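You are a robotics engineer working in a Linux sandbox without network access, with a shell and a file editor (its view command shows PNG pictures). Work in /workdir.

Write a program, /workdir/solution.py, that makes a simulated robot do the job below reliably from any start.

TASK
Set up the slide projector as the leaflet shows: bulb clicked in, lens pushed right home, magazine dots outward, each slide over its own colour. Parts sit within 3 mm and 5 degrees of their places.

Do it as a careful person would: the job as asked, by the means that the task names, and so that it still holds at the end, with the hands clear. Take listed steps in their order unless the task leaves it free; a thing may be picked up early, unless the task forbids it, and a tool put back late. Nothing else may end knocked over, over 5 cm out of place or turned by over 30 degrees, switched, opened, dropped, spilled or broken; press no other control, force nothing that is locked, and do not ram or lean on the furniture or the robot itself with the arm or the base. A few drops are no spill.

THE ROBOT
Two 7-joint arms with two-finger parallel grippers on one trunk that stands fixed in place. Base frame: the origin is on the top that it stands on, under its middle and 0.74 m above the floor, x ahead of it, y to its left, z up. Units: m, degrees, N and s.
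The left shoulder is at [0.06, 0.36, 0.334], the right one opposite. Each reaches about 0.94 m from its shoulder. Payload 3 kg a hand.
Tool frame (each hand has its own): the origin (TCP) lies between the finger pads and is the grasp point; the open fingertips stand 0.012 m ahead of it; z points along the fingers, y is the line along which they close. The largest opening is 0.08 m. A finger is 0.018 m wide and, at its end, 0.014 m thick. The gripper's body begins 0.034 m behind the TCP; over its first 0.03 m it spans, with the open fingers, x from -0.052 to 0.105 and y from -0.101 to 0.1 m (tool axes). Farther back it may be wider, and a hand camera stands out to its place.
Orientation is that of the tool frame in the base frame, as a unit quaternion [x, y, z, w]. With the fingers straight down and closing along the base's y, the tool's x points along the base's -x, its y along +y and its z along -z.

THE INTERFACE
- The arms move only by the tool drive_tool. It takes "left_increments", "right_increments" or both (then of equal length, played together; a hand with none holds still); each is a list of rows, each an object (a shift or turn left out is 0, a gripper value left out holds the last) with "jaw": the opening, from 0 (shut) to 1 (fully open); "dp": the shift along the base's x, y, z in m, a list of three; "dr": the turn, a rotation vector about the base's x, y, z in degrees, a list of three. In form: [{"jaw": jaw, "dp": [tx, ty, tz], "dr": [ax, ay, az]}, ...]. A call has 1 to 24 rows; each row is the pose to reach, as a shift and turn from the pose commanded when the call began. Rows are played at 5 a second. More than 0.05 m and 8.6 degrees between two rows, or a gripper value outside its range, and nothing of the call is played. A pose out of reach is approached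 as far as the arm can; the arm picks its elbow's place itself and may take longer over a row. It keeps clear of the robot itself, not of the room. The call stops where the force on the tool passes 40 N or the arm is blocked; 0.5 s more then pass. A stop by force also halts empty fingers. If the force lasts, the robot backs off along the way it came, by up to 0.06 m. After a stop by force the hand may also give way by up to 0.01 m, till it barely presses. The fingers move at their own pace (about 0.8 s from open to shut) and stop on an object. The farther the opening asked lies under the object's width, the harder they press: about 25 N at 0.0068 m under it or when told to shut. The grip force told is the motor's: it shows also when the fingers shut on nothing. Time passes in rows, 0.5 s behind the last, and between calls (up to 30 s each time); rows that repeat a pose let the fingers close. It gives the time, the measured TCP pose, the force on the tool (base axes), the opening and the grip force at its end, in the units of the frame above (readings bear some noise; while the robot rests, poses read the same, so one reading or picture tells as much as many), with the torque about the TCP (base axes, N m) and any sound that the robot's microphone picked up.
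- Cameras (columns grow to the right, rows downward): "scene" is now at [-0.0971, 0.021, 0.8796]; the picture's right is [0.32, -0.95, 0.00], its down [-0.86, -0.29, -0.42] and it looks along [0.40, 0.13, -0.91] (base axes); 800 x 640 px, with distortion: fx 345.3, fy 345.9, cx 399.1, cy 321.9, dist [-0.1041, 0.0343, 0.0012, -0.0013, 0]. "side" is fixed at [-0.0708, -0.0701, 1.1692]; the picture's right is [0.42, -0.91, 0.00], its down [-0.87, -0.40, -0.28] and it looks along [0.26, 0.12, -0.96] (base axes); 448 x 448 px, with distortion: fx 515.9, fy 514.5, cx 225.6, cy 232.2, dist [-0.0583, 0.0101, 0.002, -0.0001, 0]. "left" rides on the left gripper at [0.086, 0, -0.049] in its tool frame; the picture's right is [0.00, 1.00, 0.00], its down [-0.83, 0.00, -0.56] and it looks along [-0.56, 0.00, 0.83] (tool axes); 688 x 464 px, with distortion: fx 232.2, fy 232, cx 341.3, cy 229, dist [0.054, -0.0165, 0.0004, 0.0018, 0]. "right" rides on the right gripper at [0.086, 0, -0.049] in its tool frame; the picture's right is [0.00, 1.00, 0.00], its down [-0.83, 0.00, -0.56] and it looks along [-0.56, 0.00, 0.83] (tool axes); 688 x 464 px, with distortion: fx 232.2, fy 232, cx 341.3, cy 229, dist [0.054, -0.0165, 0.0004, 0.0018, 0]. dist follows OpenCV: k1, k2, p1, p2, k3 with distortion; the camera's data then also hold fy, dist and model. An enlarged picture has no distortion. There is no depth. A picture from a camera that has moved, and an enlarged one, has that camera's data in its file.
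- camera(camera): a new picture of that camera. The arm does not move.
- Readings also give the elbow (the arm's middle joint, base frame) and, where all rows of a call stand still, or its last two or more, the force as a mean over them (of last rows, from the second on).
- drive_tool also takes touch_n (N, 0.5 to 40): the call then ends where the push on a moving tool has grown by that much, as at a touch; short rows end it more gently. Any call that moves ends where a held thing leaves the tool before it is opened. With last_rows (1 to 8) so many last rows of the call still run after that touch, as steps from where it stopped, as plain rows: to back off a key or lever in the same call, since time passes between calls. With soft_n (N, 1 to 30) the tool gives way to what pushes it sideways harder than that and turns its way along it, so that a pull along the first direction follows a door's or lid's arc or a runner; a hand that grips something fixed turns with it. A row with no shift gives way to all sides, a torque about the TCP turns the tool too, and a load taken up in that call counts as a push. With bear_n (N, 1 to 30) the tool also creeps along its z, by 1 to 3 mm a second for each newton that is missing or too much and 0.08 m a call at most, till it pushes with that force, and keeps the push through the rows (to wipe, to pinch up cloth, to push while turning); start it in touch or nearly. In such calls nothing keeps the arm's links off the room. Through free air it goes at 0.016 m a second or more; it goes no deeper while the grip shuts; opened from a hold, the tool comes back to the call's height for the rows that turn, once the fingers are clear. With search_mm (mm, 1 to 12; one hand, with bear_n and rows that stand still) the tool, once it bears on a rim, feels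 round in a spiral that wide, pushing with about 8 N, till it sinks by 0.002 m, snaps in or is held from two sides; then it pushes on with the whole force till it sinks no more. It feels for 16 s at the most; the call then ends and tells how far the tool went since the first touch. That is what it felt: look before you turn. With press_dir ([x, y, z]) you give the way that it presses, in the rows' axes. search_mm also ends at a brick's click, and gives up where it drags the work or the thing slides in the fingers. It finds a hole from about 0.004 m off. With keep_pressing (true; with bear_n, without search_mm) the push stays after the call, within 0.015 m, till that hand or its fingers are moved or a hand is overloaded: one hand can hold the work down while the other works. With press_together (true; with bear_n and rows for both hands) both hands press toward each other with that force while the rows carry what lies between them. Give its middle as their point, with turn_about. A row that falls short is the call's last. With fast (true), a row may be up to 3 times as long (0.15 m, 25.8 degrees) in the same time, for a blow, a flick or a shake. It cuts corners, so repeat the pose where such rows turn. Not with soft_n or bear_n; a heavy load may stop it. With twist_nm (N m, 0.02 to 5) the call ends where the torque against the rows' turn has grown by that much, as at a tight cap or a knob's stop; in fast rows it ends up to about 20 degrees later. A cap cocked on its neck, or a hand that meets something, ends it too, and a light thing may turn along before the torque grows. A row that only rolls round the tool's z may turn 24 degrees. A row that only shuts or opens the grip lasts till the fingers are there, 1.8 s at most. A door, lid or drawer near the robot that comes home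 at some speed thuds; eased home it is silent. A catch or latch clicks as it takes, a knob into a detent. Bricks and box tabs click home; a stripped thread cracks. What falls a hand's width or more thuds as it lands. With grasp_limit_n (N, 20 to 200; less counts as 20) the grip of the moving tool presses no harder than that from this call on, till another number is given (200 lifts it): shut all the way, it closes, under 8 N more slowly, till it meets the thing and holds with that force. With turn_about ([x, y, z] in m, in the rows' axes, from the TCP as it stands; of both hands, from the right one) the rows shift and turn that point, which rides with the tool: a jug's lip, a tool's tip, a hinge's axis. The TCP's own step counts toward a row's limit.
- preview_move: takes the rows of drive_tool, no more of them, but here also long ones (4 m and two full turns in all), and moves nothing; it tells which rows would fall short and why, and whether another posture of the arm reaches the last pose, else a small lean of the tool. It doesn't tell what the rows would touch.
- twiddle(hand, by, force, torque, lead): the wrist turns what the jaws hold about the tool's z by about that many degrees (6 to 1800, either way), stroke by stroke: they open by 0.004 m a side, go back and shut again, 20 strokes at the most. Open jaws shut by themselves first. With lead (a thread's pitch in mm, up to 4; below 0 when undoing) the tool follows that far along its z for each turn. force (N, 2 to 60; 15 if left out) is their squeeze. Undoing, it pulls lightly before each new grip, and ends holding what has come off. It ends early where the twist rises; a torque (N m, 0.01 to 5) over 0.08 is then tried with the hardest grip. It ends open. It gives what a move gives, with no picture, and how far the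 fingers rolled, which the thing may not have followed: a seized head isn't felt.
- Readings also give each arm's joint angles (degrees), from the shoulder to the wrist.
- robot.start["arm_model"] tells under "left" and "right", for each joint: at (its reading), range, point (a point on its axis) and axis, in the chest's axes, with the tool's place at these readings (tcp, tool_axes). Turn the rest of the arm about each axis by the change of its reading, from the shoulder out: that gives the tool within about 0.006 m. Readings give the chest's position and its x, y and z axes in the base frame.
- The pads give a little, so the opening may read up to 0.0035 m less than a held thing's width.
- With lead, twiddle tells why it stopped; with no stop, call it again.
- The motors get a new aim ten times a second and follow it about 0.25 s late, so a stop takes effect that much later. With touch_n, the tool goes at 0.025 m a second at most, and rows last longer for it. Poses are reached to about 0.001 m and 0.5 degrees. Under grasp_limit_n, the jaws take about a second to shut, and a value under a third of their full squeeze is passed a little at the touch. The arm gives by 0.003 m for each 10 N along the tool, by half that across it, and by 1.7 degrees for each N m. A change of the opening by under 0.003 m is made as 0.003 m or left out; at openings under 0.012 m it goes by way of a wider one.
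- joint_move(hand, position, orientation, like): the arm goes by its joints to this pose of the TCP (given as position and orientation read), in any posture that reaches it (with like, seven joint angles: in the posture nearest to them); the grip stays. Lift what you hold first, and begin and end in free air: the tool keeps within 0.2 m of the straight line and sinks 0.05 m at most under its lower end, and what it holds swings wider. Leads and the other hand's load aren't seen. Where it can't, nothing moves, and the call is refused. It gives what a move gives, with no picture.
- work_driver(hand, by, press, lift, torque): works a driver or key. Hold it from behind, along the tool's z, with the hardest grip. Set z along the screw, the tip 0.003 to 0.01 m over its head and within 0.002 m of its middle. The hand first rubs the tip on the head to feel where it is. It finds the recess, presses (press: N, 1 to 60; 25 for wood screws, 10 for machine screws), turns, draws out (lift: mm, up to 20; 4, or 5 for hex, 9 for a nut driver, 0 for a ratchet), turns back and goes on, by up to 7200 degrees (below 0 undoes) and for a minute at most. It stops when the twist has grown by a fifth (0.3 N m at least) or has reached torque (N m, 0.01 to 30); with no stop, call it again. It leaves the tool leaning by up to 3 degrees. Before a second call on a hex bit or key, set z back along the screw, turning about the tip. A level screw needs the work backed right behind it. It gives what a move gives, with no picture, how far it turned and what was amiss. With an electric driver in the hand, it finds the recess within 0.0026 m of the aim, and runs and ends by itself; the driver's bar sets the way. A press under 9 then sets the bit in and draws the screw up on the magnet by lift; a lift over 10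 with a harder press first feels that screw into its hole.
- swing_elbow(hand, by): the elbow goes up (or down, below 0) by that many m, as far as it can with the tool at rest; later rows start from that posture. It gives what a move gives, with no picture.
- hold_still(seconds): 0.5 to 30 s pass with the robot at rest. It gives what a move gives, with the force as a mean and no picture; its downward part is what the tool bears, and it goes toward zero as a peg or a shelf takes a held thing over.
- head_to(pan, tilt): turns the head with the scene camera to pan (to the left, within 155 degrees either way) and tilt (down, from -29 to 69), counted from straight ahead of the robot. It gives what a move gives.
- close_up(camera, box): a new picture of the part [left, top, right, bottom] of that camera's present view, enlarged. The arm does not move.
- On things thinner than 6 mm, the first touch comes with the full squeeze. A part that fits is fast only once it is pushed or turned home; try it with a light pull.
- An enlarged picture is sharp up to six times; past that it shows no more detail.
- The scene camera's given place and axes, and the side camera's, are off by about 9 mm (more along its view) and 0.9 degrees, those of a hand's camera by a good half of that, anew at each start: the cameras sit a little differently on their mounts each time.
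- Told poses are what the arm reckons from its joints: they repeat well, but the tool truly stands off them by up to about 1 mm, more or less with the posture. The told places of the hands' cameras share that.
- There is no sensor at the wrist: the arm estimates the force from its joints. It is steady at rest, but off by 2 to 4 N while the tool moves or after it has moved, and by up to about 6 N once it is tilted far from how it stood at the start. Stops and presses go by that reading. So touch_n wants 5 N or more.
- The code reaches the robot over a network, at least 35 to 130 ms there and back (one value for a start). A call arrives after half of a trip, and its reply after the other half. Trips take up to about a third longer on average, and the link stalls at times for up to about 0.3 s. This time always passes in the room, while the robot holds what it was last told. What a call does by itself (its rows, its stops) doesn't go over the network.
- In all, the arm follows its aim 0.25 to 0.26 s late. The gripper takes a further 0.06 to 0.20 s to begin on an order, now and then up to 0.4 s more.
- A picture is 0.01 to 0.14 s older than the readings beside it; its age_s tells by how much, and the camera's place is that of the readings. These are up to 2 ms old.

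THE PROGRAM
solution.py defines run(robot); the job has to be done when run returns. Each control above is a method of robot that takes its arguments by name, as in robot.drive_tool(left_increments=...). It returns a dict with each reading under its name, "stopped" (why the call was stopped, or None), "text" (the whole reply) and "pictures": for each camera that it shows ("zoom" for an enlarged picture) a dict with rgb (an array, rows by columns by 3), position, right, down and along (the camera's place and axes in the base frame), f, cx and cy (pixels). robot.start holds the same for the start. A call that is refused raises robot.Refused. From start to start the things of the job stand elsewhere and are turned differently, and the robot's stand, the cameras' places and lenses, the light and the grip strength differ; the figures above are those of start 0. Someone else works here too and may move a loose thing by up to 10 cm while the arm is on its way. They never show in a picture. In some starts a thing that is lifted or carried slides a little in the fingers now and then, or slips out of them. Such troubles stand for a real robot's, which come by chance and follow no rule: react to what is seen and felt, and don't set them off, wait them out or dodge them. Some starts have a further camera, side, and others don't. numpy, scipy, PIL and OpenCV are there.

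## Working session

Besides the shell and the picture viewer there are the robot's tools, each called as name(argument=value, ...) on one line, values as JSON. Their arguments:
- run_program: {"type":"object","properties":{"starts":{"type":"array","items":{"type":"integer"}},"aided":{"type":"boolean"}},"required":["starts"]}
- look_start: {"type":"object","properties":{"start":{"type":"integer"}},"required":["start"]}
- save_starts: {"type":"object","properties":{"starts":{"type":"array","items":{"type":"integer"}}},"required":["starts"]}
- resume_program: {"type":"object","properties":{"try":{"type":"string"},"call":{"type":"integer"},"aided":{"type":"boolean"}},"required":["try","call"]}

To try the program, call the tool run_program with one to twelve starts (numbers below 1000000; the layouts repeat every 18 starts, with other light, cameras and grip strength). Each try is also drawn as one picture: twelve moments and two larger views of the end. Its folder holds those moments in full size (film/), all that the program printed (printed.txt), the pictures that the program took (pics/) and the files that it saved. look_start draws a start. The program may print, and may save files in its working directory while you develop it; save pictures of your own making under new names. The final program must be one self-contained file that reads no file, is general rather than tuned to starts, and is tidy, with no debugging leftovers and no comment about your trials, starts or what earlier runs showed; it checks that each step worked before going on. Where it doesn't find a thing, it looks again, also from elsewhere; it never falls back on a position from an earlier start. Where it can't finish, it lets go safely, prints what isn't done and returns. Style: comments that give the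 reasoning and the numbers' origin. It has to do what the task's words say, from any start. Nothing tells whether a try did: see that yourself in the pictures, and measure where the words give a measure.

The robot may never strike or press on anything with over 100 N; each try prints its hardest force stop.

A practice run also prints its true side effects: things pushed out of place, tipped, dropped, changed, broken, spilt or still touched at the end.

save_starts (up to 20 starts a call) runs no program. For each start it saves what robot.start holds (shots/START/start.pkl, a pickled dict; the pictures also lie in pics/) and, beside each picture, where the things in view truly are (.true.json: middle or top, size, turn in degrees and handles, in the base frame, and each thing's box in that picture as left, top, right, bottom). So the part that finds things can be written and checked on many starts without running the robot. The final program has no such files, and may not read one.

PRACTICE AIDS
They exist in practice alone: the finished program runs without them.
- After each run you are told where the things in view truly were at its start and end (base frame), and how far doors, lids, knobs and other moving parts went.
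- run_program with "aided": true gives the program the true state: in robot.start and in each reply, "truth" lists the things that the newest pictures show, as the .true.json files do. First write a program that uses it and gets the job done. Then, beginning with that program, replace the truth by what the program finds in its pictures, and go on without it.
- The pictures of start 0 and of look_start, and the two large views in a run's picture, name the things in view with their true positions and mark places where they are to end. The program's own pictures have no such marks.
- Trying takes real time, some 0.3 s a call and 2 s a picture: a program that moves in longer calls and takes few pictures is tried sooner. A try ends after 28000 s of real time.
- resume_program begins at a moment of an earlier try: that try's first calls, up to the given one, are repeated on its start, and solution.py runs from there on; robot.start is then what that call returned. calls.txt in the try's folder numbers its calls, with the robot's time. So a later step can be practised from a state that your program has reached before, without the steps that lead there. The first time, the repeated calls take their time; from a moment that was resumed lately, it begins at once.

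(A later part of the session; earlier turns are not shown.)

View /workdir/v/b.png

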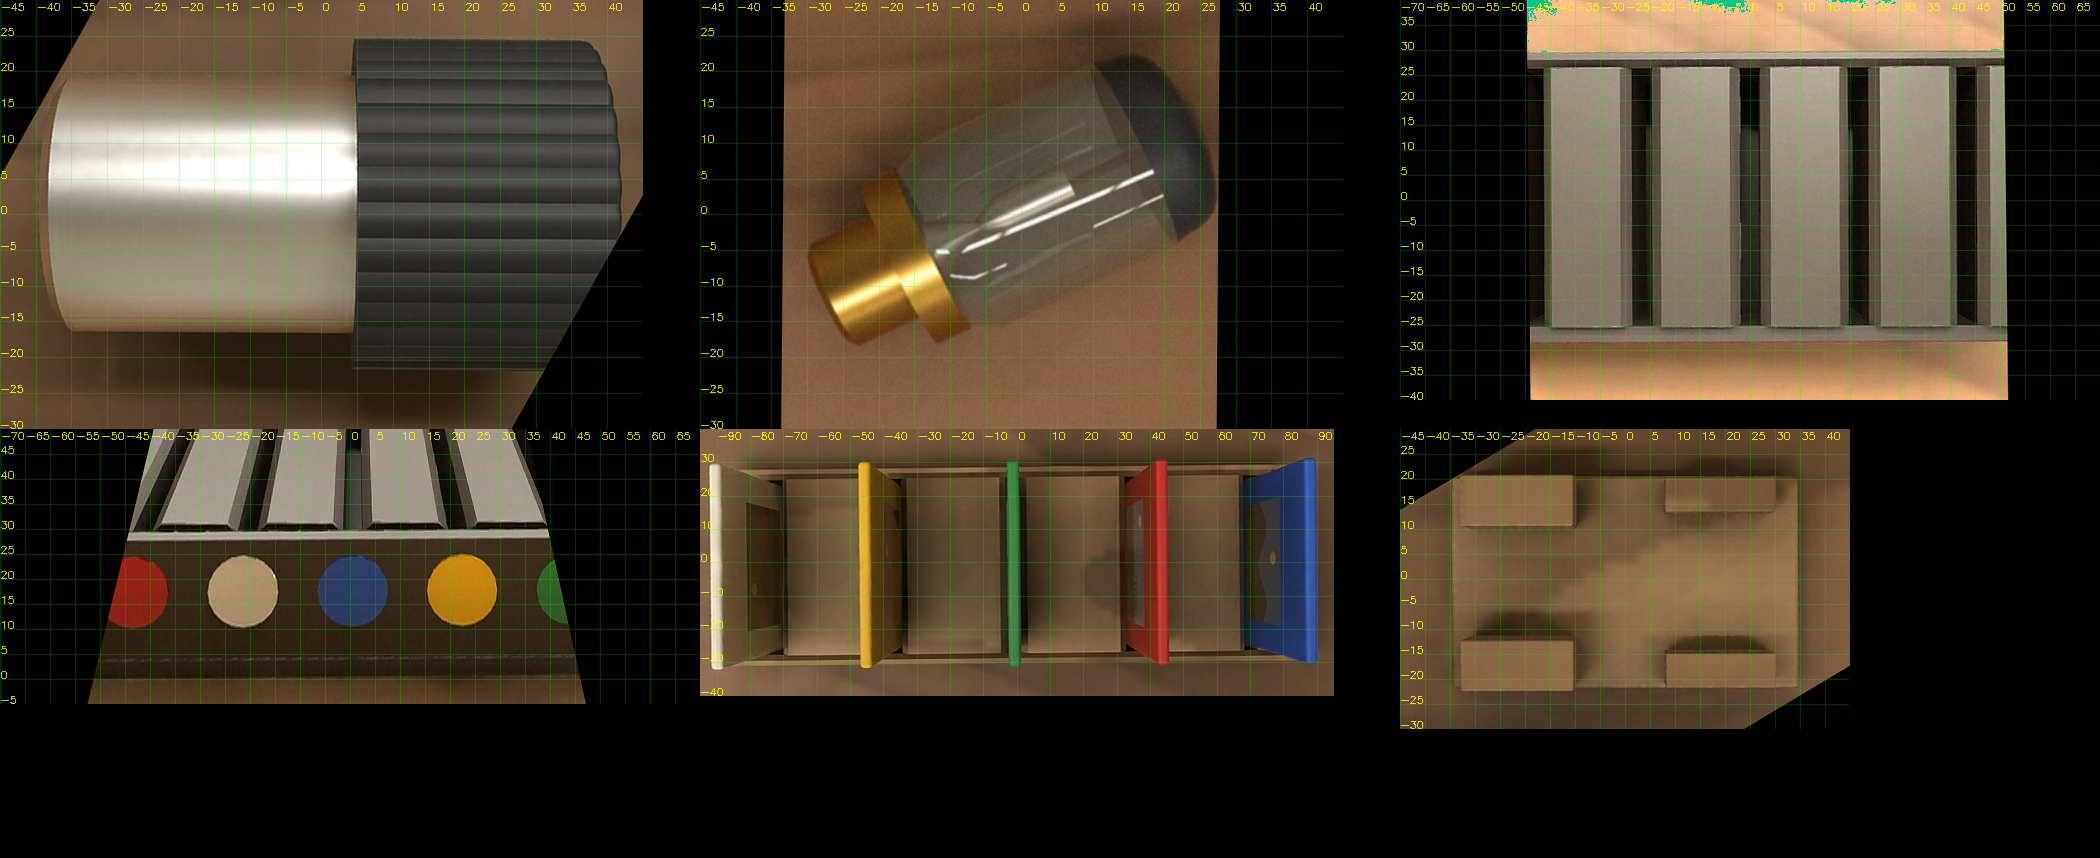

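```bash
cd /workdir && ls && cat src/head.py src/kin.py
```

```text
ba.py
dev.py
dump.py
ex.py
m_proj.pkl
m_proj.py
m_proj2.pkl
m_proj2.py
measure.py
mont.py
mounts.pkl
pics
rect.py
runs
s1
s2
shots
solution.py
src
start0
summ.py
t2.py
t3.py
t4.py
t5.py
t6.py
t7.py
t8.py
t_kin.py
v
x1.py
x2.py
x3.py
import itertools

import cv2
import numpy as np
from scipy import ndimage
from scipy.spatial import ConvexHull
from scipy.spatial.transform import Rotation


# ---------------------------------------------------------------- small geometry
def unit(v):
    v = np.asarray(v, float)
    return v / np.linalg.norm(v, axis=-1, keepdims=True)


def pose(p=(0, 0, 0), rot=None):
    """A 4 x 4 pose from a place and a rotation matrix."""
    T = np.eye(4)
    T[:3, 3] = p
    if rot is not None:
        T[:3, :3] = rot
    return T


def turn(axis, degrees):
    """A pose that only turns about x, y or z."""
    return pose(rot=Rotation.from_euler(axis, degrees, degrees=True).as_matrix())


def shift(x=0.0, y=0.0, z=0.0):
    return pose((x, y, z))


def twist(v):
    """The pose for a shift v[:3] and a rotation vector v[3:] (radians)."""
    return pose(v[:3], Rotation.from_rotvec(v[3:]).as_matrix())


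def inv(T):
    return pose(-T[:3, :3].T @ T[:3, 3], T[:3, :3].T)


def apply(T, points):
    return np.asarray(points) @ T[:3, :3].T + T[:3, 3]


def apart(A, B):
    """Distance (m) and angle (degrees) between two poses."""
    return (np.linalg.norm(A[:3, 3] - B[:3, 3]),
            np.degrees(Rotation.from_matrix(A[:3, :3].T @ B[:3, :3]).magnitude()))


def between(A, B, s):
    """The pose at the share s of the straight way from A to B."""
    v = Rotation.from_matrix(B[:3, :3] @ A[:3, :3].T).as_rotvec()
    return pose(A[:3, 3] + s * (B[:3, 3] - A[:3, 3]), Rotation.from_rotvec(s * v).as_matrix() @ A[:3, :3])


def yaw_of(T):
    return np.degrees(np.arctan2(T[1, 0], T[0, 0]))


# ---------------------------------------------------------------- the arms' kinematics
# Link table (a, d, alpha in degrees; Craig's convention), as the axes of arm_model give it.
LINKS = [(0, 0.334, 0), (0, 0, -90), (0, 0.316, 90), (0.0825, 0, 90), (-0.0825, 0.384, -90), (0, 0, 90),
         (0.088, 0, 90)]
TOOL_LENGTH = 0.207  # from the sixth axis to the TCP, along the seventh
ANGLE_ZERO = np.array([0, 0, 0, 0, 0, 180, 0.0])
ANGLE_SIGN = {"right": np.array([1, 1, 1, -1, 1, -1, 1.0]), "left": np.array([-1, 1, -1, -1, -1, -1, -1.0])}
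LOW = np.array([-164, -99, -164, 6, -164, -33, -209.0])
HIGH = np.array([164, 99, 164, 174, 164, 179, 119.0])
FOOT = {"left": np.array([0.06, 0.36, 0.0]), "right": np.array([0.06, -0.36, 0.0])}
FLANGE = shift(z=TOOL_LENGTH) @ turn("z", 180)


def link_frames(hand, angles):
    """Frames of the seven links and of the tool, (n, 8, 4, 4), for n rows of joint readings."""
    q = np.radians(np.atleast_2d(angles) * ANGLE_SIGN[hand] + ANGLE_ZERO)
    out = np.zeros((len(q), 8, 4, 4))
    T = pose(FOOT[hand])
    for i, (a, d, alpha) in enumerate(LINKS):
        c, s = np.cos(q[:, i]), np.sin(q[:, i])
        ca, sa = np.cos(np.radians(alpha)), np.sin(np.radians(alpha))
        A = np.zeros((len(q), 4, 4))
        A[:, 0, 0], A[:, 0, 1], A[:, 0, 3] = c, -s, a
        A[:, 1, 0], A[:, 1, 1], A[:, 1, 2], A[:, 1, 3] = s * ca, c * ca, -sa, -sa * d
        A[:, 2, 0], A[:, 2, 1], A[:, 2, 2], A[:, 2, 3] = s * sa, c * sa, ca, ca * d
        A[:, 3, 3] = 1
        T = out[:, i] = T @ A
    out[:, 7] = T @ FLANGE
    return out


def tool_pose(hand, angles):
    return link_frames(hand, angles)[0, 7]


def postures(hand, T, step=4.0):
    """All joint readings that put the tool at T, in closed form for a grid of the last joint's angle."""
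    a7 = np.arange(LOW[6] + 1, HIGH[6], step)
    q7 = np.radians(a7 * ANGLE_SIGN[hand][6])
    F7 = T @ inv(FLANGE)
    z7 = F7[:3, 2]
    x6 = np.outer(np.cos(q7), F7[:3, 0]) - np.outer(np.sin(q7), F7[:3, 1])
    y6 = -z7
    z6 = np.cross(x6, y6)
    w = F7[:3, 3] - LINKS[6][0] * x6 - FOOT[hand] - [0, 0, LINKS[0][1]]  # shoulder to wrist
    upper, fore, offset = LINKS[2][1], LINKS[4][1], LINKS[3][0]
    l1, l2 = np.hypot(upper, offset), np.hypot(fore, offset)
    reach = np.linalg.norm(w, axis=1)
    with np.errstate(invalid="ignore", divide="ignore"):
        inner = np.arccos((l1 ** 2 + l2 ** 2 - reach ** 2) / (2 * l1 * l2))
        q4 = inner - np.pi - np.arctan2(offset, upper) - np.arctan2(offset, fore)
        # The wrist seen from the shoulder, in the fourth link's plane: along its x and along the forearm.
        wx = -offset + offset * np.cos(q4) + upper * np.sin(q4)
        wy = fore - offset * np.sin(q4) + upper * np.cos(q4)
        u, v = (w * x6).sum(1), w @ y6
        phase, swing = np.arctan2(u, v), np.arccos(wy / np.hypot(u, v))
        found = []
        for branch in (1, -1):
            q6 = (phase + branch * swing + np.pi / 2) % (2 * np.pi) - np.pi / 2
            z5 = np.sin(q6)[:, None] * x6 + np.cos(q6)[:, None] * y6
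            x5 = np.cos(q6)[:, None] * x6 - np.sin(q6)[:, None] * y6
            x4 = (w - wy[:, None] * z5) / wx[:, None]
            z4 = np.cross(x4, z5)
            q5 = np.arctan2(-(x5 * z4).sum(1), (x5 * x4).sum(1))
            x3 = np.cos(q4)[:, None] * x4 - np.sin(q4)[:, None] * z5
            z3 = np.sin(q4)[:, None] * x4 + np.cos(q4)[:, None] * z5
            for side in (1, -1):
                q2 = side * np.arccos(np.clip(z3[:, 2], -1, 1))
                q1 = np.arctan2(side * z3[:, 1], side * z3[:, 0])
                z2 = np.stack([-np.sin(q1), np.cos(q1), 0 * q1], 1)
                q3 = np.arctan2((x3 * z2).sum(1), (x3 * np.cross(z2, z3)).sum(1))
                q = np.degrees(np.stack([q1, q2, q3, q4, q5, q6, q7], 1))
                found.append((q - ANGLE_ZERO) * ANGLE_SIGN[hand])
        found = np.vstack(found)
        return found[((found > LOW) & (found < HIGH)).all(1)]
```

```bash
cd /workdir && cat src/room.py
```

```text
# ---------------------------------------------------------------- what may collide
def box(x0, x1, y0, y1, z0, z1):
    """A box from its limits in mm, as (pose, half sizes in m)."""
    low, high = np.array([x0, y0, z0]) / 1000, np.array([x1, y1, z1]) / 1000
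    return pose((low + high) / 2), np.abs(high - low) / 2


def placed(T, boxes):
    return [(T @ B, half) for B, half in boxes]


def stacked(boxes):
    return np.array([B for B, _ in boxes]), np.array([half for _, half in boxes])


def chain(*balls):
    """Balls (x, y, z, radius in mm) strung 35 mm apart at most along the given ones."""
    balls = np.array(balls, float)
    out = [balls[:1]]
    for a, b in zip(balls, balls[1:]):
        n = int(np.ceil(np.linalg.norm(b[:3] - a[:3]) / 35))
        out.append(a + np.arange(1, n + 1)[:, None] / n * (b - a))
    return np.vstack(out) / 1000


# The arm's hull, link by link in the frames of link_frames, measured in pictures of the arm.
LINK_BALLS = [chain((0, 0, -170, 58), (0, -25, -85, 60), (0, -72, 0, 60)),
              chain((0, 0, 72, 60), (0, -85, 25, 60), (0, -170, 0, 58)),
              chain((0, 0, -115, 58), (10, 10, -60, 60), (82, 55, 0, 58)),
              chain((0, 0, 55, 58), (-72, 60, 10, 60), (-82, 110, 0, 58)),
              chain((0, 0, -245, 58), (0, 12, -195, 58), (0, 72, -130, 36), (0, 88, -60, 36), (0, 76, 0, 54)),
              chain((0, 0, 5, 54), (88, 28, 0, 54), (88, -15, 0, 48)),
              chain((0, 0, 72, 47))]
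BALLS = np.vstack(LINK_BALLS)
BALL_LINK = np.concatenate([np.full(len(b), i) for i, b in enumerate(LINK_BALLS)])
FOOT_BALLS = np.vstack([chain((0, 0, 110, 62), (0, 0, 50, 72), (-90, 0, 50, 66)),
                        chain((35, 50, 5, 34), (-100, 65, 5, 34)), chain((35, -50, 5, 34), (-100, -65, 5, 34))])
POLE_BALLS = np.vstack([chain((0, 0, 0, 62)), chain((0, 0, 30, 32), (0, 0, 330, 32), (-100, 0, 330, 32)),
                        chain((-130, 0, 0, 35), (-130, 0, 950, 35))])
# Body, rear block, camera, its bracket and the wrist's handle, in the tool frame.
HAND_BOXES = [box(-22, 22, -102, 102, -112, -34), box(-53, -22, -46, 46, -86, -44), box(72, 106, -15, 15, -82, -41),
              box(22, 80, -8, 8, -102, -64), box(-30, 30, -95, 95, -148, -112)]


def finger_boxes(width):
    """Pad and shank of both fingers at this opening (m); the shank bends outward behind the pad."""
    w = width * 500
    return [box(-x, x, s * (w + y0), s * (w + y1), z0, z1) for s in (1, -1)
            for x, y0, y1, z0, z1 in ((9.5, 0, 14.5, -6, 12), (10.5, 8, 20, -15, -6), (11, 10, 27, -34, -15))]


def arm_balls(frames):
    """Centres of the hull's balls, (n, balls, 3)."""
    F = frames[:, BALL_LINK]
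    return np.einsum("nbij,bj->nbi", F[..., :3, :3], BALLS[:, :3]) + F[..., :3, 3]


def ball_gap(centres, radii, others):
    """Least gap between moving balls (n, b, 3) and balls (x, y, z, r), which are fixed or move too."""
    others = np.broadcast_to(others, (len(centres),) + others.shape[-2:])
    d2 = ((centres ** 2).sum(-1)[:, :, None] + (others[..., :3] ** 2).sum(-1)[:, None]
          - 2 * centres @ others[..., :3].transpose(0, 2, 1))
    return (np.sqrt(np.maximum(d2, 0)) - radii[:, None] - others[:, None, :, 3]).min((1, 2))


def ball_box_gap(centres, radii, frames, halves):
    """Least gap between balls (n or 1, b, 3) and boxes (n or 1, k, 4, 4)."""
    local = (centres[:, None] - frames[:, :, None, :3, 3]) @ frames[:, :, :3, :3]
    out = np.abs(local) - halves[:, None]
    depth = np.minimum(np.maximum(np.maximum(out[..., 0], out[..., 1]), out[..., 2]), 0)
    out = np.maximum(out, 0)
    return (np.sqrt(np.einsum("nkbi,nkbi->nkb", out, out)) + depth - radii).min((1, 2))


def box_gap(moving, moving_halves, fixed, fixed_halves, enough=0.06):
    """Least gap between moving boxes (n, k, 4, 4) and fixed ones, by separating axes, told up to `enough`."""
    offset = np.einsum("mji,nkmj->nkmi", fixed[:, :3, :3], moving[:, :, None, :3, 3] - fixed[:, :3, 3])
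    rough = (np.linalg.norm(np.maximum(np.abs(offset) - fixed_halves, 0), axis=-1)
             - np.linalg.norm(moving_halves, axis=1)[:, None])
    n, k, m = np.nonzero(rough < enough)
    gap = np.full(len(moving), enough)
    if len(n):
        t, a, b = offset[n, k, m], fixed_halves[m], moving_halves[k]
        C = fixed[m, :3, :3].transpose(0, 2, 1) @ moving[n, k, :3, :3]
        A = np.abs(C)
        best = np.maximum((np.abs(t) - a - np.einsum("pij,pj->pi", A, b)).max(1),
                          (np.abs(np.einsum("pi,pij->pj", t, C)) - b - np.einsum("pi,pij->pj", a, A)).max(1))
        i1, i2 = [1, 2, 0], [2, 0, 1]
        across = (np.abs(t[:, i2, None] * C[:, i1] - t[:, i1, None] * C[:, i2])
                  - a[:, i1, None] * A[:, i2] - a[:, i2, None] * A[:, i1]
                  - b[:, None, i1] * A[:, :, i2] - b[:, None, i2] * A[:, :, i1])
        length = np.sqrt(np.maximum(1 - C ** 2, 1e-9))
        best = np.maximum(best, np.where(length > 0.1, across / length, -1).max((1, 2)))
        np.minimum.at(gap, n, best)
    return gap


TABLE = [box(-600, 1400, -1500, 1500, -200, 0)]


class Space:
    """The room, the robot's frame and the resting arm, as one moving arm meets them."""

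    def __init__(self, hand, boxes, other_angles, width, load=()):
        self.hand = hand
        other = "left" if hand == "right" else "right"
        self.room = stacked(TABLE + list(boxes))
        self.tool = stacked(HAND_BOXES + finger_boxes(width) + list(load))
        frames = link_frames(other, other_angles)
        self.frame = np.vstack([POLE_BALLS] + [FOOT_BALLS + np.append(foot, 0) for foot in FOOT.values()])
        self.other = np.column_stack([arm_balls(frames)[0], BALLS[:, 3]])
        self.other_tool = stacked(placed(frames[0, 7], HAND_BOXES + finger_boxes(0.08)))

    def tool_gap(self, tools):
        """Gap between the hand with its load and the room, for tool poses (n, 4, 4)."""
        return box_gap(tools[:, None] @ self.tool[0], self.tool[1], *self.room)

    def link_gaps(self, angles):
        """Gap of the links to the room, and of the arm and hand to the robot itself."""
        frames = link_frames(self.hand, angles)
        centres, radii = arm_balls(frames), BALLS[:, 3]
        tool = frames[:, 7, None] @ self.tool[0]
        far, near, wrist = BALL_LINK >= 2, BALL_LINK <= 1, BALL_LINK >= 5
        room = ball_box_gap(centres[:, far], radii[far], self.room[0][None], self.room[1])
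        fixed = np.vstack([self.frame, self.other])
        own = np.concatenate([centres, np.broadcast_to(radii[:, None], centres.shape[:2] + (1,))], -1)
        outer = BALL_LINK == 4
        outer[np.argmax(outer):np.argmax(outer) + 3] = False  # the forearm's root always lies near the upper arm
        inner = BALL_LINK <= 3
        self.terms = ([ball_gap(centres[:, far], radii[far], fixed),
                        ball_gap(centres[:, wrist | outer], radii[wrist | outer], own[:, near]),
                        ball_box_gap(centres[:, far], radii[far], self.other_tool[0][None], self.other_tool[1]),
                        ball_box_gap(fixed[None, :, :3], fixed[:, 3], tool, self.tool[1]),
                        ball_box_gap(centres[:, inner], radii[inner], tool, self.tool[1]),
                        # The hand's corner may come near the forearm beside it; the joints' ranges allow for that.
                        ball_box_gap(centres[:, BALL_LINK == 4], radii[BALL_LINK == 4], tool, self.tool[1]) + 0.015,
                        box_gap(tool, self.tool[1], *self.other_tool)])
        robot = np.min(self.terms, 0)
        return room, robot

    def gaps(self, angles):
        room, robot = self.link_gaps(angles)
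        return np.minimum(room, self.tool_gap(link_frames(self.hand, angles)[:, 7])), robot


def joint_line(a, b, step=3.0):
    n = max(2, int(np.ceil(np.abs(b - a).max() / step)) + 1)
    return a + np.linspace(0, 1, n)[:, None] * (b - a)


def route(space, start, goal, room_gap=0.03, robot_gap=0.025):
    """Corners of a way in joint space that keeps these gaps (less only near an end that has less), or None."""
    ends = np.array([start, goal])
    end_gaps = np.array(space.gaps(ends))

    def free(a, b):
        line = joint_line(a, b)
        # From each end's own gap, the demand grows by 1 mm for each degree travelled.
        away = np.abs(line[:, None] - ends).max(-1) * 0.001
        need = np.minimum((end_gaps[:, None] - 0.002 + away * 0.6).min(-1), np.array([[room_gap], [robot_gap]]))
        if (np.array(space.gaps(line[::-4])) < need[:, ::-4]).any():
            return False
        return (np.array(space.gaps(line)) >= need).all()

    if free(start, goal):
        return [goal]
    rng = np.random.default_rng(0)
    trees = [([start], [-1]), ([goal], [-1])]
    for attempt in range(600):
        (nodes, parents), (far_nodes, _) = trees[attempt % 2], trees[1 - attempt % 2]
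        # Draw near the straight way first, then ever wider.
        aim = start + rng.random() * (goal - start) + rng.normal(size=7) * (20 + attempt * 0.15)
        aim = np.clip(aim, LOW + 4, HIGH - 4)
        i = int(np.argmin(np.linalg.norm(np.array(nodes) - aim, axis=1)))
        new = nodes[i] + (aim - nodes[i]) * min(1, 35 / np.abs(aim - nodes[i]).max())
        if not free(nodes[i], new):
            continue
        nodes.append(new)
        parents.append(i)
        j = int(np.argmin(np.linalg.norm(np.array(far_nodes) - new, axis=1)))
        if free(new, far_nodes[j]):
            halves = []
            for (nodes, parents), i in zip(trees, (-1, j) if attempt % 2 == 0 else (j, -1)):
                halves.append([nodes[i]])
                while parents[i] >= 0:
                    i = parents[i]
                    halves[-1].append(nodes[i])
            way, corners, i = halves[0][::-1] + halves[1], [], 0
            while i < len(way) - 1:
                i = next(j for j in range(len(way) - 1, i, -1) if j == i + 1 or free(way[i], way[j]))
                corners.append(way[i])
            return corners
    return None
```

```bash
cd /workdir && cat src/edges.py
```

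```text
# ---------------------------------------------------------------- fitting a part's edges to pictures
class Shape:
    """A part as the camera sees it: points on its edges, and convex solids that hide what lies behind.

    Each point has the edge's direction, the normals of the two faces that meet there, a radius if the edge
    is rounded, and a tone. A rounded edge, and a cylinder's flank, show only as an outline. The tone says
    how the part differs from whatever lies beyond its outline (see Shot.channels); 0 stands for unknown.
    All sizes are given in mm.
    """

    def __init__(self, spacing=2.0):
        self.spacing, self.rows, self.solids = spacing, [], []

    def edge(self, points, along, normal1, normal2, radius=0.0, tone=(0, 0, 0), outline=False):
        points = np.atleast_2d(points) / 1000
        for side in (1, -1) if radius else (0,):
            columns = [along, normal1, normal2, tone, [radius / 1000, side, outline]]
            self.rows.append(np.hstack([points] + [np.broadcast_to(c, points.shape) for c in columns]))

    def line(self, a, b, *args, **kwargs):
        a, b = np.array(a, float), np.array(b, float)
        n = max(1, int(round(np.linalg.norm(b - a) / self.spacing)))
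        self.edge(a + (np.arange(n)[:, None] + 0.5) / n * (b - a), unit(b - a), *args, **kwargs)

    def solid(self, corners):
        planes = ConvexHull(np.array(corners, float) / 1000).equations
        self.solids.append(np.unique(planes.round(7), axis=0))

    def block(self, x0, x1, y0, y1, z0, z1, radius=0.0, edges=True, **kwargs):
        low, high = np.minimum([x0, y0, z0], [x1, y1, z1]), np.maximum([x0, y0, z0], [x1, y1, z1])
        signs = np.array(list(itertools.product((-1, 1), repeat=3)))
        middle, half = (low + high) / 2, (high - low) / 2 - radius
        self.solid([middle + s * (half + radius * axis) for s in signs for axis in np.eye(3)])
        for i, j, k in ((0, 1, 2), (1, 2, 0), (2, 0, 1)) if edges else ():
            for s in signs[signs[:, i] < 0]:
                n1, n2 = np.eye(3)[j] * s[j], np.eye(3)[k] * s[k]
                a = middle + s * half
                self.line(a, a + 2 * half * np.eye(3)[i], n1, n2, radius, **kwargs)

    def bar(self, section, start, end, axes, ends=True, **kwargs):
        """A convex section (a, b) drawn out from start to end; axes names the axes of a, b and the length."""
        A = np.eye(3)[["xyz".index(c) for c in axes]]
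        section = np.array(section, float)
        self.solid([np.append(p, c) @ A for p in section for c in (start, end)])
        sides = np.roll(section, -1, 0) - section
        normals = unit(sides[:, ::-1] * [1, -1])
        normals *= np.sign((normals * (section - section.mean(0))).sum(1))[:, None]
        normals = np.column_stack([normals, np.zeros(len(section))]) @ A
        for i, p in enumerate(section):
            self.line(np.append(p, start) @ A, np.append(p, end) @ A, normals[i - 1], normals[i], **kwargs)
            for c, way in ((start, np.sign(start - end)), (end, np.sign(end - start))) if ends else ():
                self.line(np.append(p, c) @ A, np.append(p + sides[i], c) @ A, normals[i], way * A[2], **kwargs)

    def ring(self, centre, axis, r, at, normal1, normal2, radius=0.0, **kwargs):
        """A circular edge about an axis; the normals are (outward, along the axis)."""
        u, v, w = np.roll(np.eye(3), -"xyz".index(axis) - 1, 0)
        angle = np.linspace(0, 2 * np.pi, max(8, int(2 * np.pi * r / self.spacing)), endpoint=False)[:, None]
        out = np.cos(angle) * u + np.sin(angle) * v
        n1, n2 = (unit(n[0] * out + n[1] * w) for n in (normal1, normal2))
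        self.edge(centre + at * w + r * out, np.cross(w, out), n1, n2, radius, **kwargs)
        return centre + at * w + r * out

    def drum(self, centre, axis, r, start, end, rims=(True, True), flanks=True, hides=True, **kwargs):
        u, v, w = np.roll(np.eye(3), -"xyz".index(axis) - 1, 0)
        centre = np.array(centre, float)
        if hides:
            self.solid([centre + c * w + r * (np.cos(a) * u + np.sin(a) * v)
                        for a in np.arange(16) * np.pi / 8 for c in (start, end)])
        if flanks:
            self.line(centre + start * w, centre + end * w, [0, 0, 0], [0, 0, 0], r, **kwargs)
        for shown, at, way in zip(rims, (start, end), (-1, 1)):
            if shown:
                self.ring(centre, axis, r, at, (1, 0), (0, way), **kwargs)

    def seen_from(self, eye):
        """Edge points as seen from eye, their directions, outward normals and tones, and which of them show."""
        rows = np.vstack(self.rows)
        points, along, n1, n2, tone = (rows[:, i:i + 3] for i in range(0, 15, 3))
        radius, side, outline = rows[:, 15:].T
        view = eye - points
        across = view - (view * along).sum(1)[:, None] * along
        distance = np.maximum(np.linalg.norm(across, axis=1), 1e-6)
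        across /= distance[:, None]
        lean = np.minimum(radius / distance, 1)[:, None]
        out = lean * across + np.sqrt(1 - lean ** 2) * side[:, None] * np.cross(along, across)
        front1, front2 = (n1 * view).sum(1) > 0, (n2 * view).sum(1) > 0
        rounded = radius > 0
        shows = np.where(rounded, ((out * n1).sum(1) >= 0) & ((out * n2).sum(1) >= 0),
                         np.where(outline > 0, front1 != front2, front1 | front2))
        shows &= distance > 0.25 * np.linalg.norm(view, axis=1)  # an edge seen end-on tells nothing
        points = points + radius[:, None] * out
        shows[shows] = ~hidden(points[shows], eye, self.solids)
        tone = tone * (rounded | (front1 != front2))[:, None]
        return points, along, np.where(rounded[:, None], out, n1 + n2), tone, shows


def hidden(points, eye, solids, skin=0.0003):
    """Which points have a convex solid between them and the eye; a solid's skin doesn't hide."""
    out = np.zeros(len(points), bool)
    for planes in solids:
        here = points @ planes[:, :3].T + planes[:, 3] + skin
        there = planes[:, :3] @ eye + planes[:, 3] + skin
        with np.errstate(divide="ignore", invalid="ignore"):
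            cross = here / (here - there)
        enter = np.where(here > 0, np.where(there > 0, 2, cross), 0).max(1)
        leave = np.where((there > 0) & (here <= 0), cross, 1).min(1)
        out |= enter < leave
    return out


def box_solids(boxes):
    """Boxes as convex solids."""
    return [np.column_stack([n, -n @ T[:3, 3] - np.tile(half, 2)])
            for T, half in boxes for n in [np.vstack([T[:3, :3].T, -T[:3, :3].T])]]


class Shot:
    """An enlarged picture (these have no distortion) and where it was taken from."""

    def __init__(self, picture, mount=np.eye(4)):
        axes = np.array([picture["right"], picture["down"], picture["along"]], float).T
        self.told = pose(picture["position"], Rotation.from_matrix(axes).as_matrix())
        self.pose = self.told @ mount
        self.rgb = np.asarray(picture["rgb"])
        self.f, self.centre = picture["f"], np.array([picture["cx"], picture["cy"]])
        self.size = np.array(self.rgb.shape[1::-1])
        self.screens, self.balls = [], np.zeros((0, 4))  # the robot's own parts, which may be in the way
        r, g, b = np.moveaxis(np.log(cv2.GaussianBlur(self.rgb.astype(np.float32), (0, 0), 0.8) + 30), -1, 0)
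        # Brightness, warmth and greenness. Shade changes only the first, so the two others weigh more.
        self.channels = np.dstack([(r + g + b) / 3, (r - b) * 1.2, (g - (r + b) / 2) * 1.5])

    @property
    def eye(self):
        return self.pose[:3, 3]

    def project(self, points):
        local = apply(inv(self.pose), points)
        return local[..., :2] / np.maximum(local[..., 2:], 1e-4) * self.f + self.centre

    def rays(self, pixels):
        xy = (np.asarray(pixels, float) - self.centre) / self.f
        return np.concatenate([xy, np.ones_like(xy[..., :1])], -1) @ self.pose[:3, :3].T

    def on_level(self, pixels, z):
        """Where the pixels' rays meet the level z."""
        rays = self.rays(pixels)
        return self.eye + rays * ((z - self.eye[2]) / np.minimum(rays[..., 2], -1e-3))[..., None]

    def sees(self, points, screens=(), border=4):
        pixels = self.project(points)
        ok = ((pixels > border) & (pixels < self.size - 1 - border)).all(1)
        ok[ok] = ~hidden(points[ok], self.eye, self.screens + list(screens))
        if len(self.balls):
            way = points - self.eye
            to_ball = self.balls[:, :3] - self.eye
            s = np.clip(way @ to_ball.T / (way ** 2).sum(1)[:, None], 0, 1)
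            miss = np.linalg.norm(s[..., None] * way[:, None] - to_ball, axis=-1)
            ok &= (miss > self.balls[:, 3]).all(1)
        return ok

    def sample(self, image, pixels):
        flat = pixels.reshape(-1, pixels.shape[-2], 2).astype(np.float32)
        values = cv2.remap(image, flat[..., 0], flat[..., 1], cv2.INTER_LINEAR, borderMode=cv2.BORDER_REPLICATE)
        return values.reshape(pixels.shape[:-1] + image.shape[2:])


class Marks:
    """For each visible edge point of a posed shape: the picture's best edges across it, within `reach` (m)."""

    def __init__(self, shape, T, shot, reach, screens=(), most=900):
        points, along, outward, tone, shows = shape.seen_from(apply(inv(T), shot.eye))
        self.expected = shows.sum()
        shows[shows] = shot.sees(apply(T, points[shows]), screens)
        self.index = np.nonzero(shows)[0]
        if len(self.index) > most:
            self.index = self.index[np.linspace(0, len(self.index) - 1, most).astype(int)]
        self.shot, self.points, self.share = shot, points[self.index], shows.sum() / max(self.expected, 1)
        along, outward, tone = along[self.index], outward[self.index], tone[self.index]
        self.pixels = shot.project(apply(T, self.points))
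        if not len(self.index):
            return
        tangent = unit(shot.project(apply(T, self.points + 1e-4 * along)) - self.pixels + 1e-12)
        self.normal = tangent[:, ::-1] * [1, -1]
        beyond = shot.project(apply(T, self.points + 1e-4 * outward)) - self.pixels
        self.normal *= np.where((beyond * self.normal).sum(1) < 0, -1, 1)[:, None]
        self.scale = shot.f / np.median(apply(inv(shot.pose) @ T, self.points)[:, 2])  # pixels for a metre
        n = int(np.ceil(max(reach * self.scale, 3))) + 2
        across = self.pixels[:, None] + np.arange(-n, n + 1)[:, None] * self.normal[:, None]
        profile = np.mean([shot.sample(shot.channels, across + s * tangent[:, None]) for s in range(-4, 5, 2)], 0)
        step = profile[:, :-2] - profile[:, 2:]
        slope = np.linalg.norm(step, axis=-1)
        left, middle, right = slope[:, :-2], slope[:, 1:-1], slope[:, 2:]
        # Any clear edge counts about the same; a step of 0.06 (a few grey levels) counts half.
        strength = np.where((middle > left) & (middle >= right), middle ** 2 / (middle ** 2 + 0.06 ** 2), 0)
        strength *= np.where((step[:, 1:-1] * tone[:, None]).sum(-1) < 0, 0.1, 1)
        offset = np.arange(-n + 2, n - 1) + 0.5 * (left - right) / np.minimum(left - 2 * middle + right, -1e-9)
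        best = np.argsort(-strength, 1)[:, :6]
        self.strength = np.take_along_axis(strength, best, 1)
        self.offset = np.where(self.strength > 0, np.take_along_axis(offset, best, 1), 1e3)

    def shifts(self, T):
        """How far each point moves across its edge, in pixels, if the part stands at T."""
        return ((self.shot.project(apply(T, self.points)) - self.pixels) * self.normal).sum(1)

    def slopes(self, T):
        return np.stack([(self.shifts(T @ twist(d * 1e-5)) - self.shifts(T)) * 1e5 for d in np.eye(6)], 1)

    def width(self, blur):
        return max(blur * self.scale, 0.8)

    def agreement(self, shifts, blur):
        """For each point, 0 to 1: how well an edge of the picture lies within about `blur` (m) of it."""
        return self.strength / (1 + ((self.offset - shifts[..., None]) / self.width(blur)) ** 2) ** 2


def fit(shape, T, shots, spread, reach, screens=(), prior=None, blur=0.00025):
    """Move a shape until its edges lie on the pictures' edges.

    spread is how far the true pose may be from `prior` (T if left out) along and about the shape's own axes,
    in m and degrees; reach is how far the edges are sought. Gives the pose, the share of the visible edge
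    points that found an edge there, and the share of the shape's edges that were in view.
    """
    spread = np.append(spread[:3], np.radians(spread[3:])) + 1e-7
    prior = T if prior is None else prior
    rng = np.random.default_rng(0)

    def departure(T):
        D = inv(prior) @ T
        return np.append(D[:3, 3], Rotation.from_matrix(D[:3, :3]).as_rotvec())

    for stage in range(4):
        marks = [m for m in (Marks(shape, T, s, reach, screens) for s in shots) if len(m.index) >= 8]
        if not marks:
            return T, 0.0, 0.0
        slopes = [m.slopes(T) for m in marks]
        count = sum(len(m.index) for m in marks)
        move, start = np.zeros(6), departure(T)
        if stage == 0 and reach > 0.001:
            # Parallel edges make false fits, so try many poses at once and close in on the best few.
            leverage = np.sqrt(np.mean(np.vstack([(J / m.scale) ** 2 for J, m in zip(slopes, marks)]), 0))
            step, kept = np.minimum(spread, 0.4 * reach / (leverage + 1e-9)), np.zeros((1, 6))
            for narrow in (1, 0.45, 0.2, 0.1):
                tries = np.vstack([kept, kept[rng.integers(len(kept), size=500)] + rng.normal(size=(500, 6)) * step * narrow])
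                score = sum(m.agreement((tries @ J.T).astype(np.float32), max(reach * narrow * 0.25, blur)).max(-1).sum(-1)
                            for J, m in zip(slopes, marks)) / count
                kept = tries[np.argsort(0.002 * (((tries + start) / spread) ** 2).sum(1) - score)[:12]]
            move = kept[0]
        for width in (2.5, 2, 1.5, 1, 1, 1) if stage < 2 else (1, 1, 1):
            H, g = np.diag(spread ** -2.0), -(move + start) / spread ** 2
            for J, m in zip(slopes, marks):
                shifts = J @ move
                w = m.agreement(shifts, blur * width)
                pull = (w * (m.offset - shifts[:, None])).sum(1) / (w.sum(1) + 1e-9)
                # Neighbouring points err alike, so ten of them count as one measurement.
                w = w.max(1) / m.width(blur) ** 2 * 0.1
                H += (J.T * w) @ J
                g += J.T @ (w * pull)
            move = move + np.linalg.solve(H, g)
        T = T @ twist(move)
        reach = max(reach / 3, 4 * blur)
    found = sum(m.agreement(J @ move, 2 * blur).max(1).sum() for J, m in zip(slopes, marks)) / count
    return T, found, max(m.share for m in marks)
```

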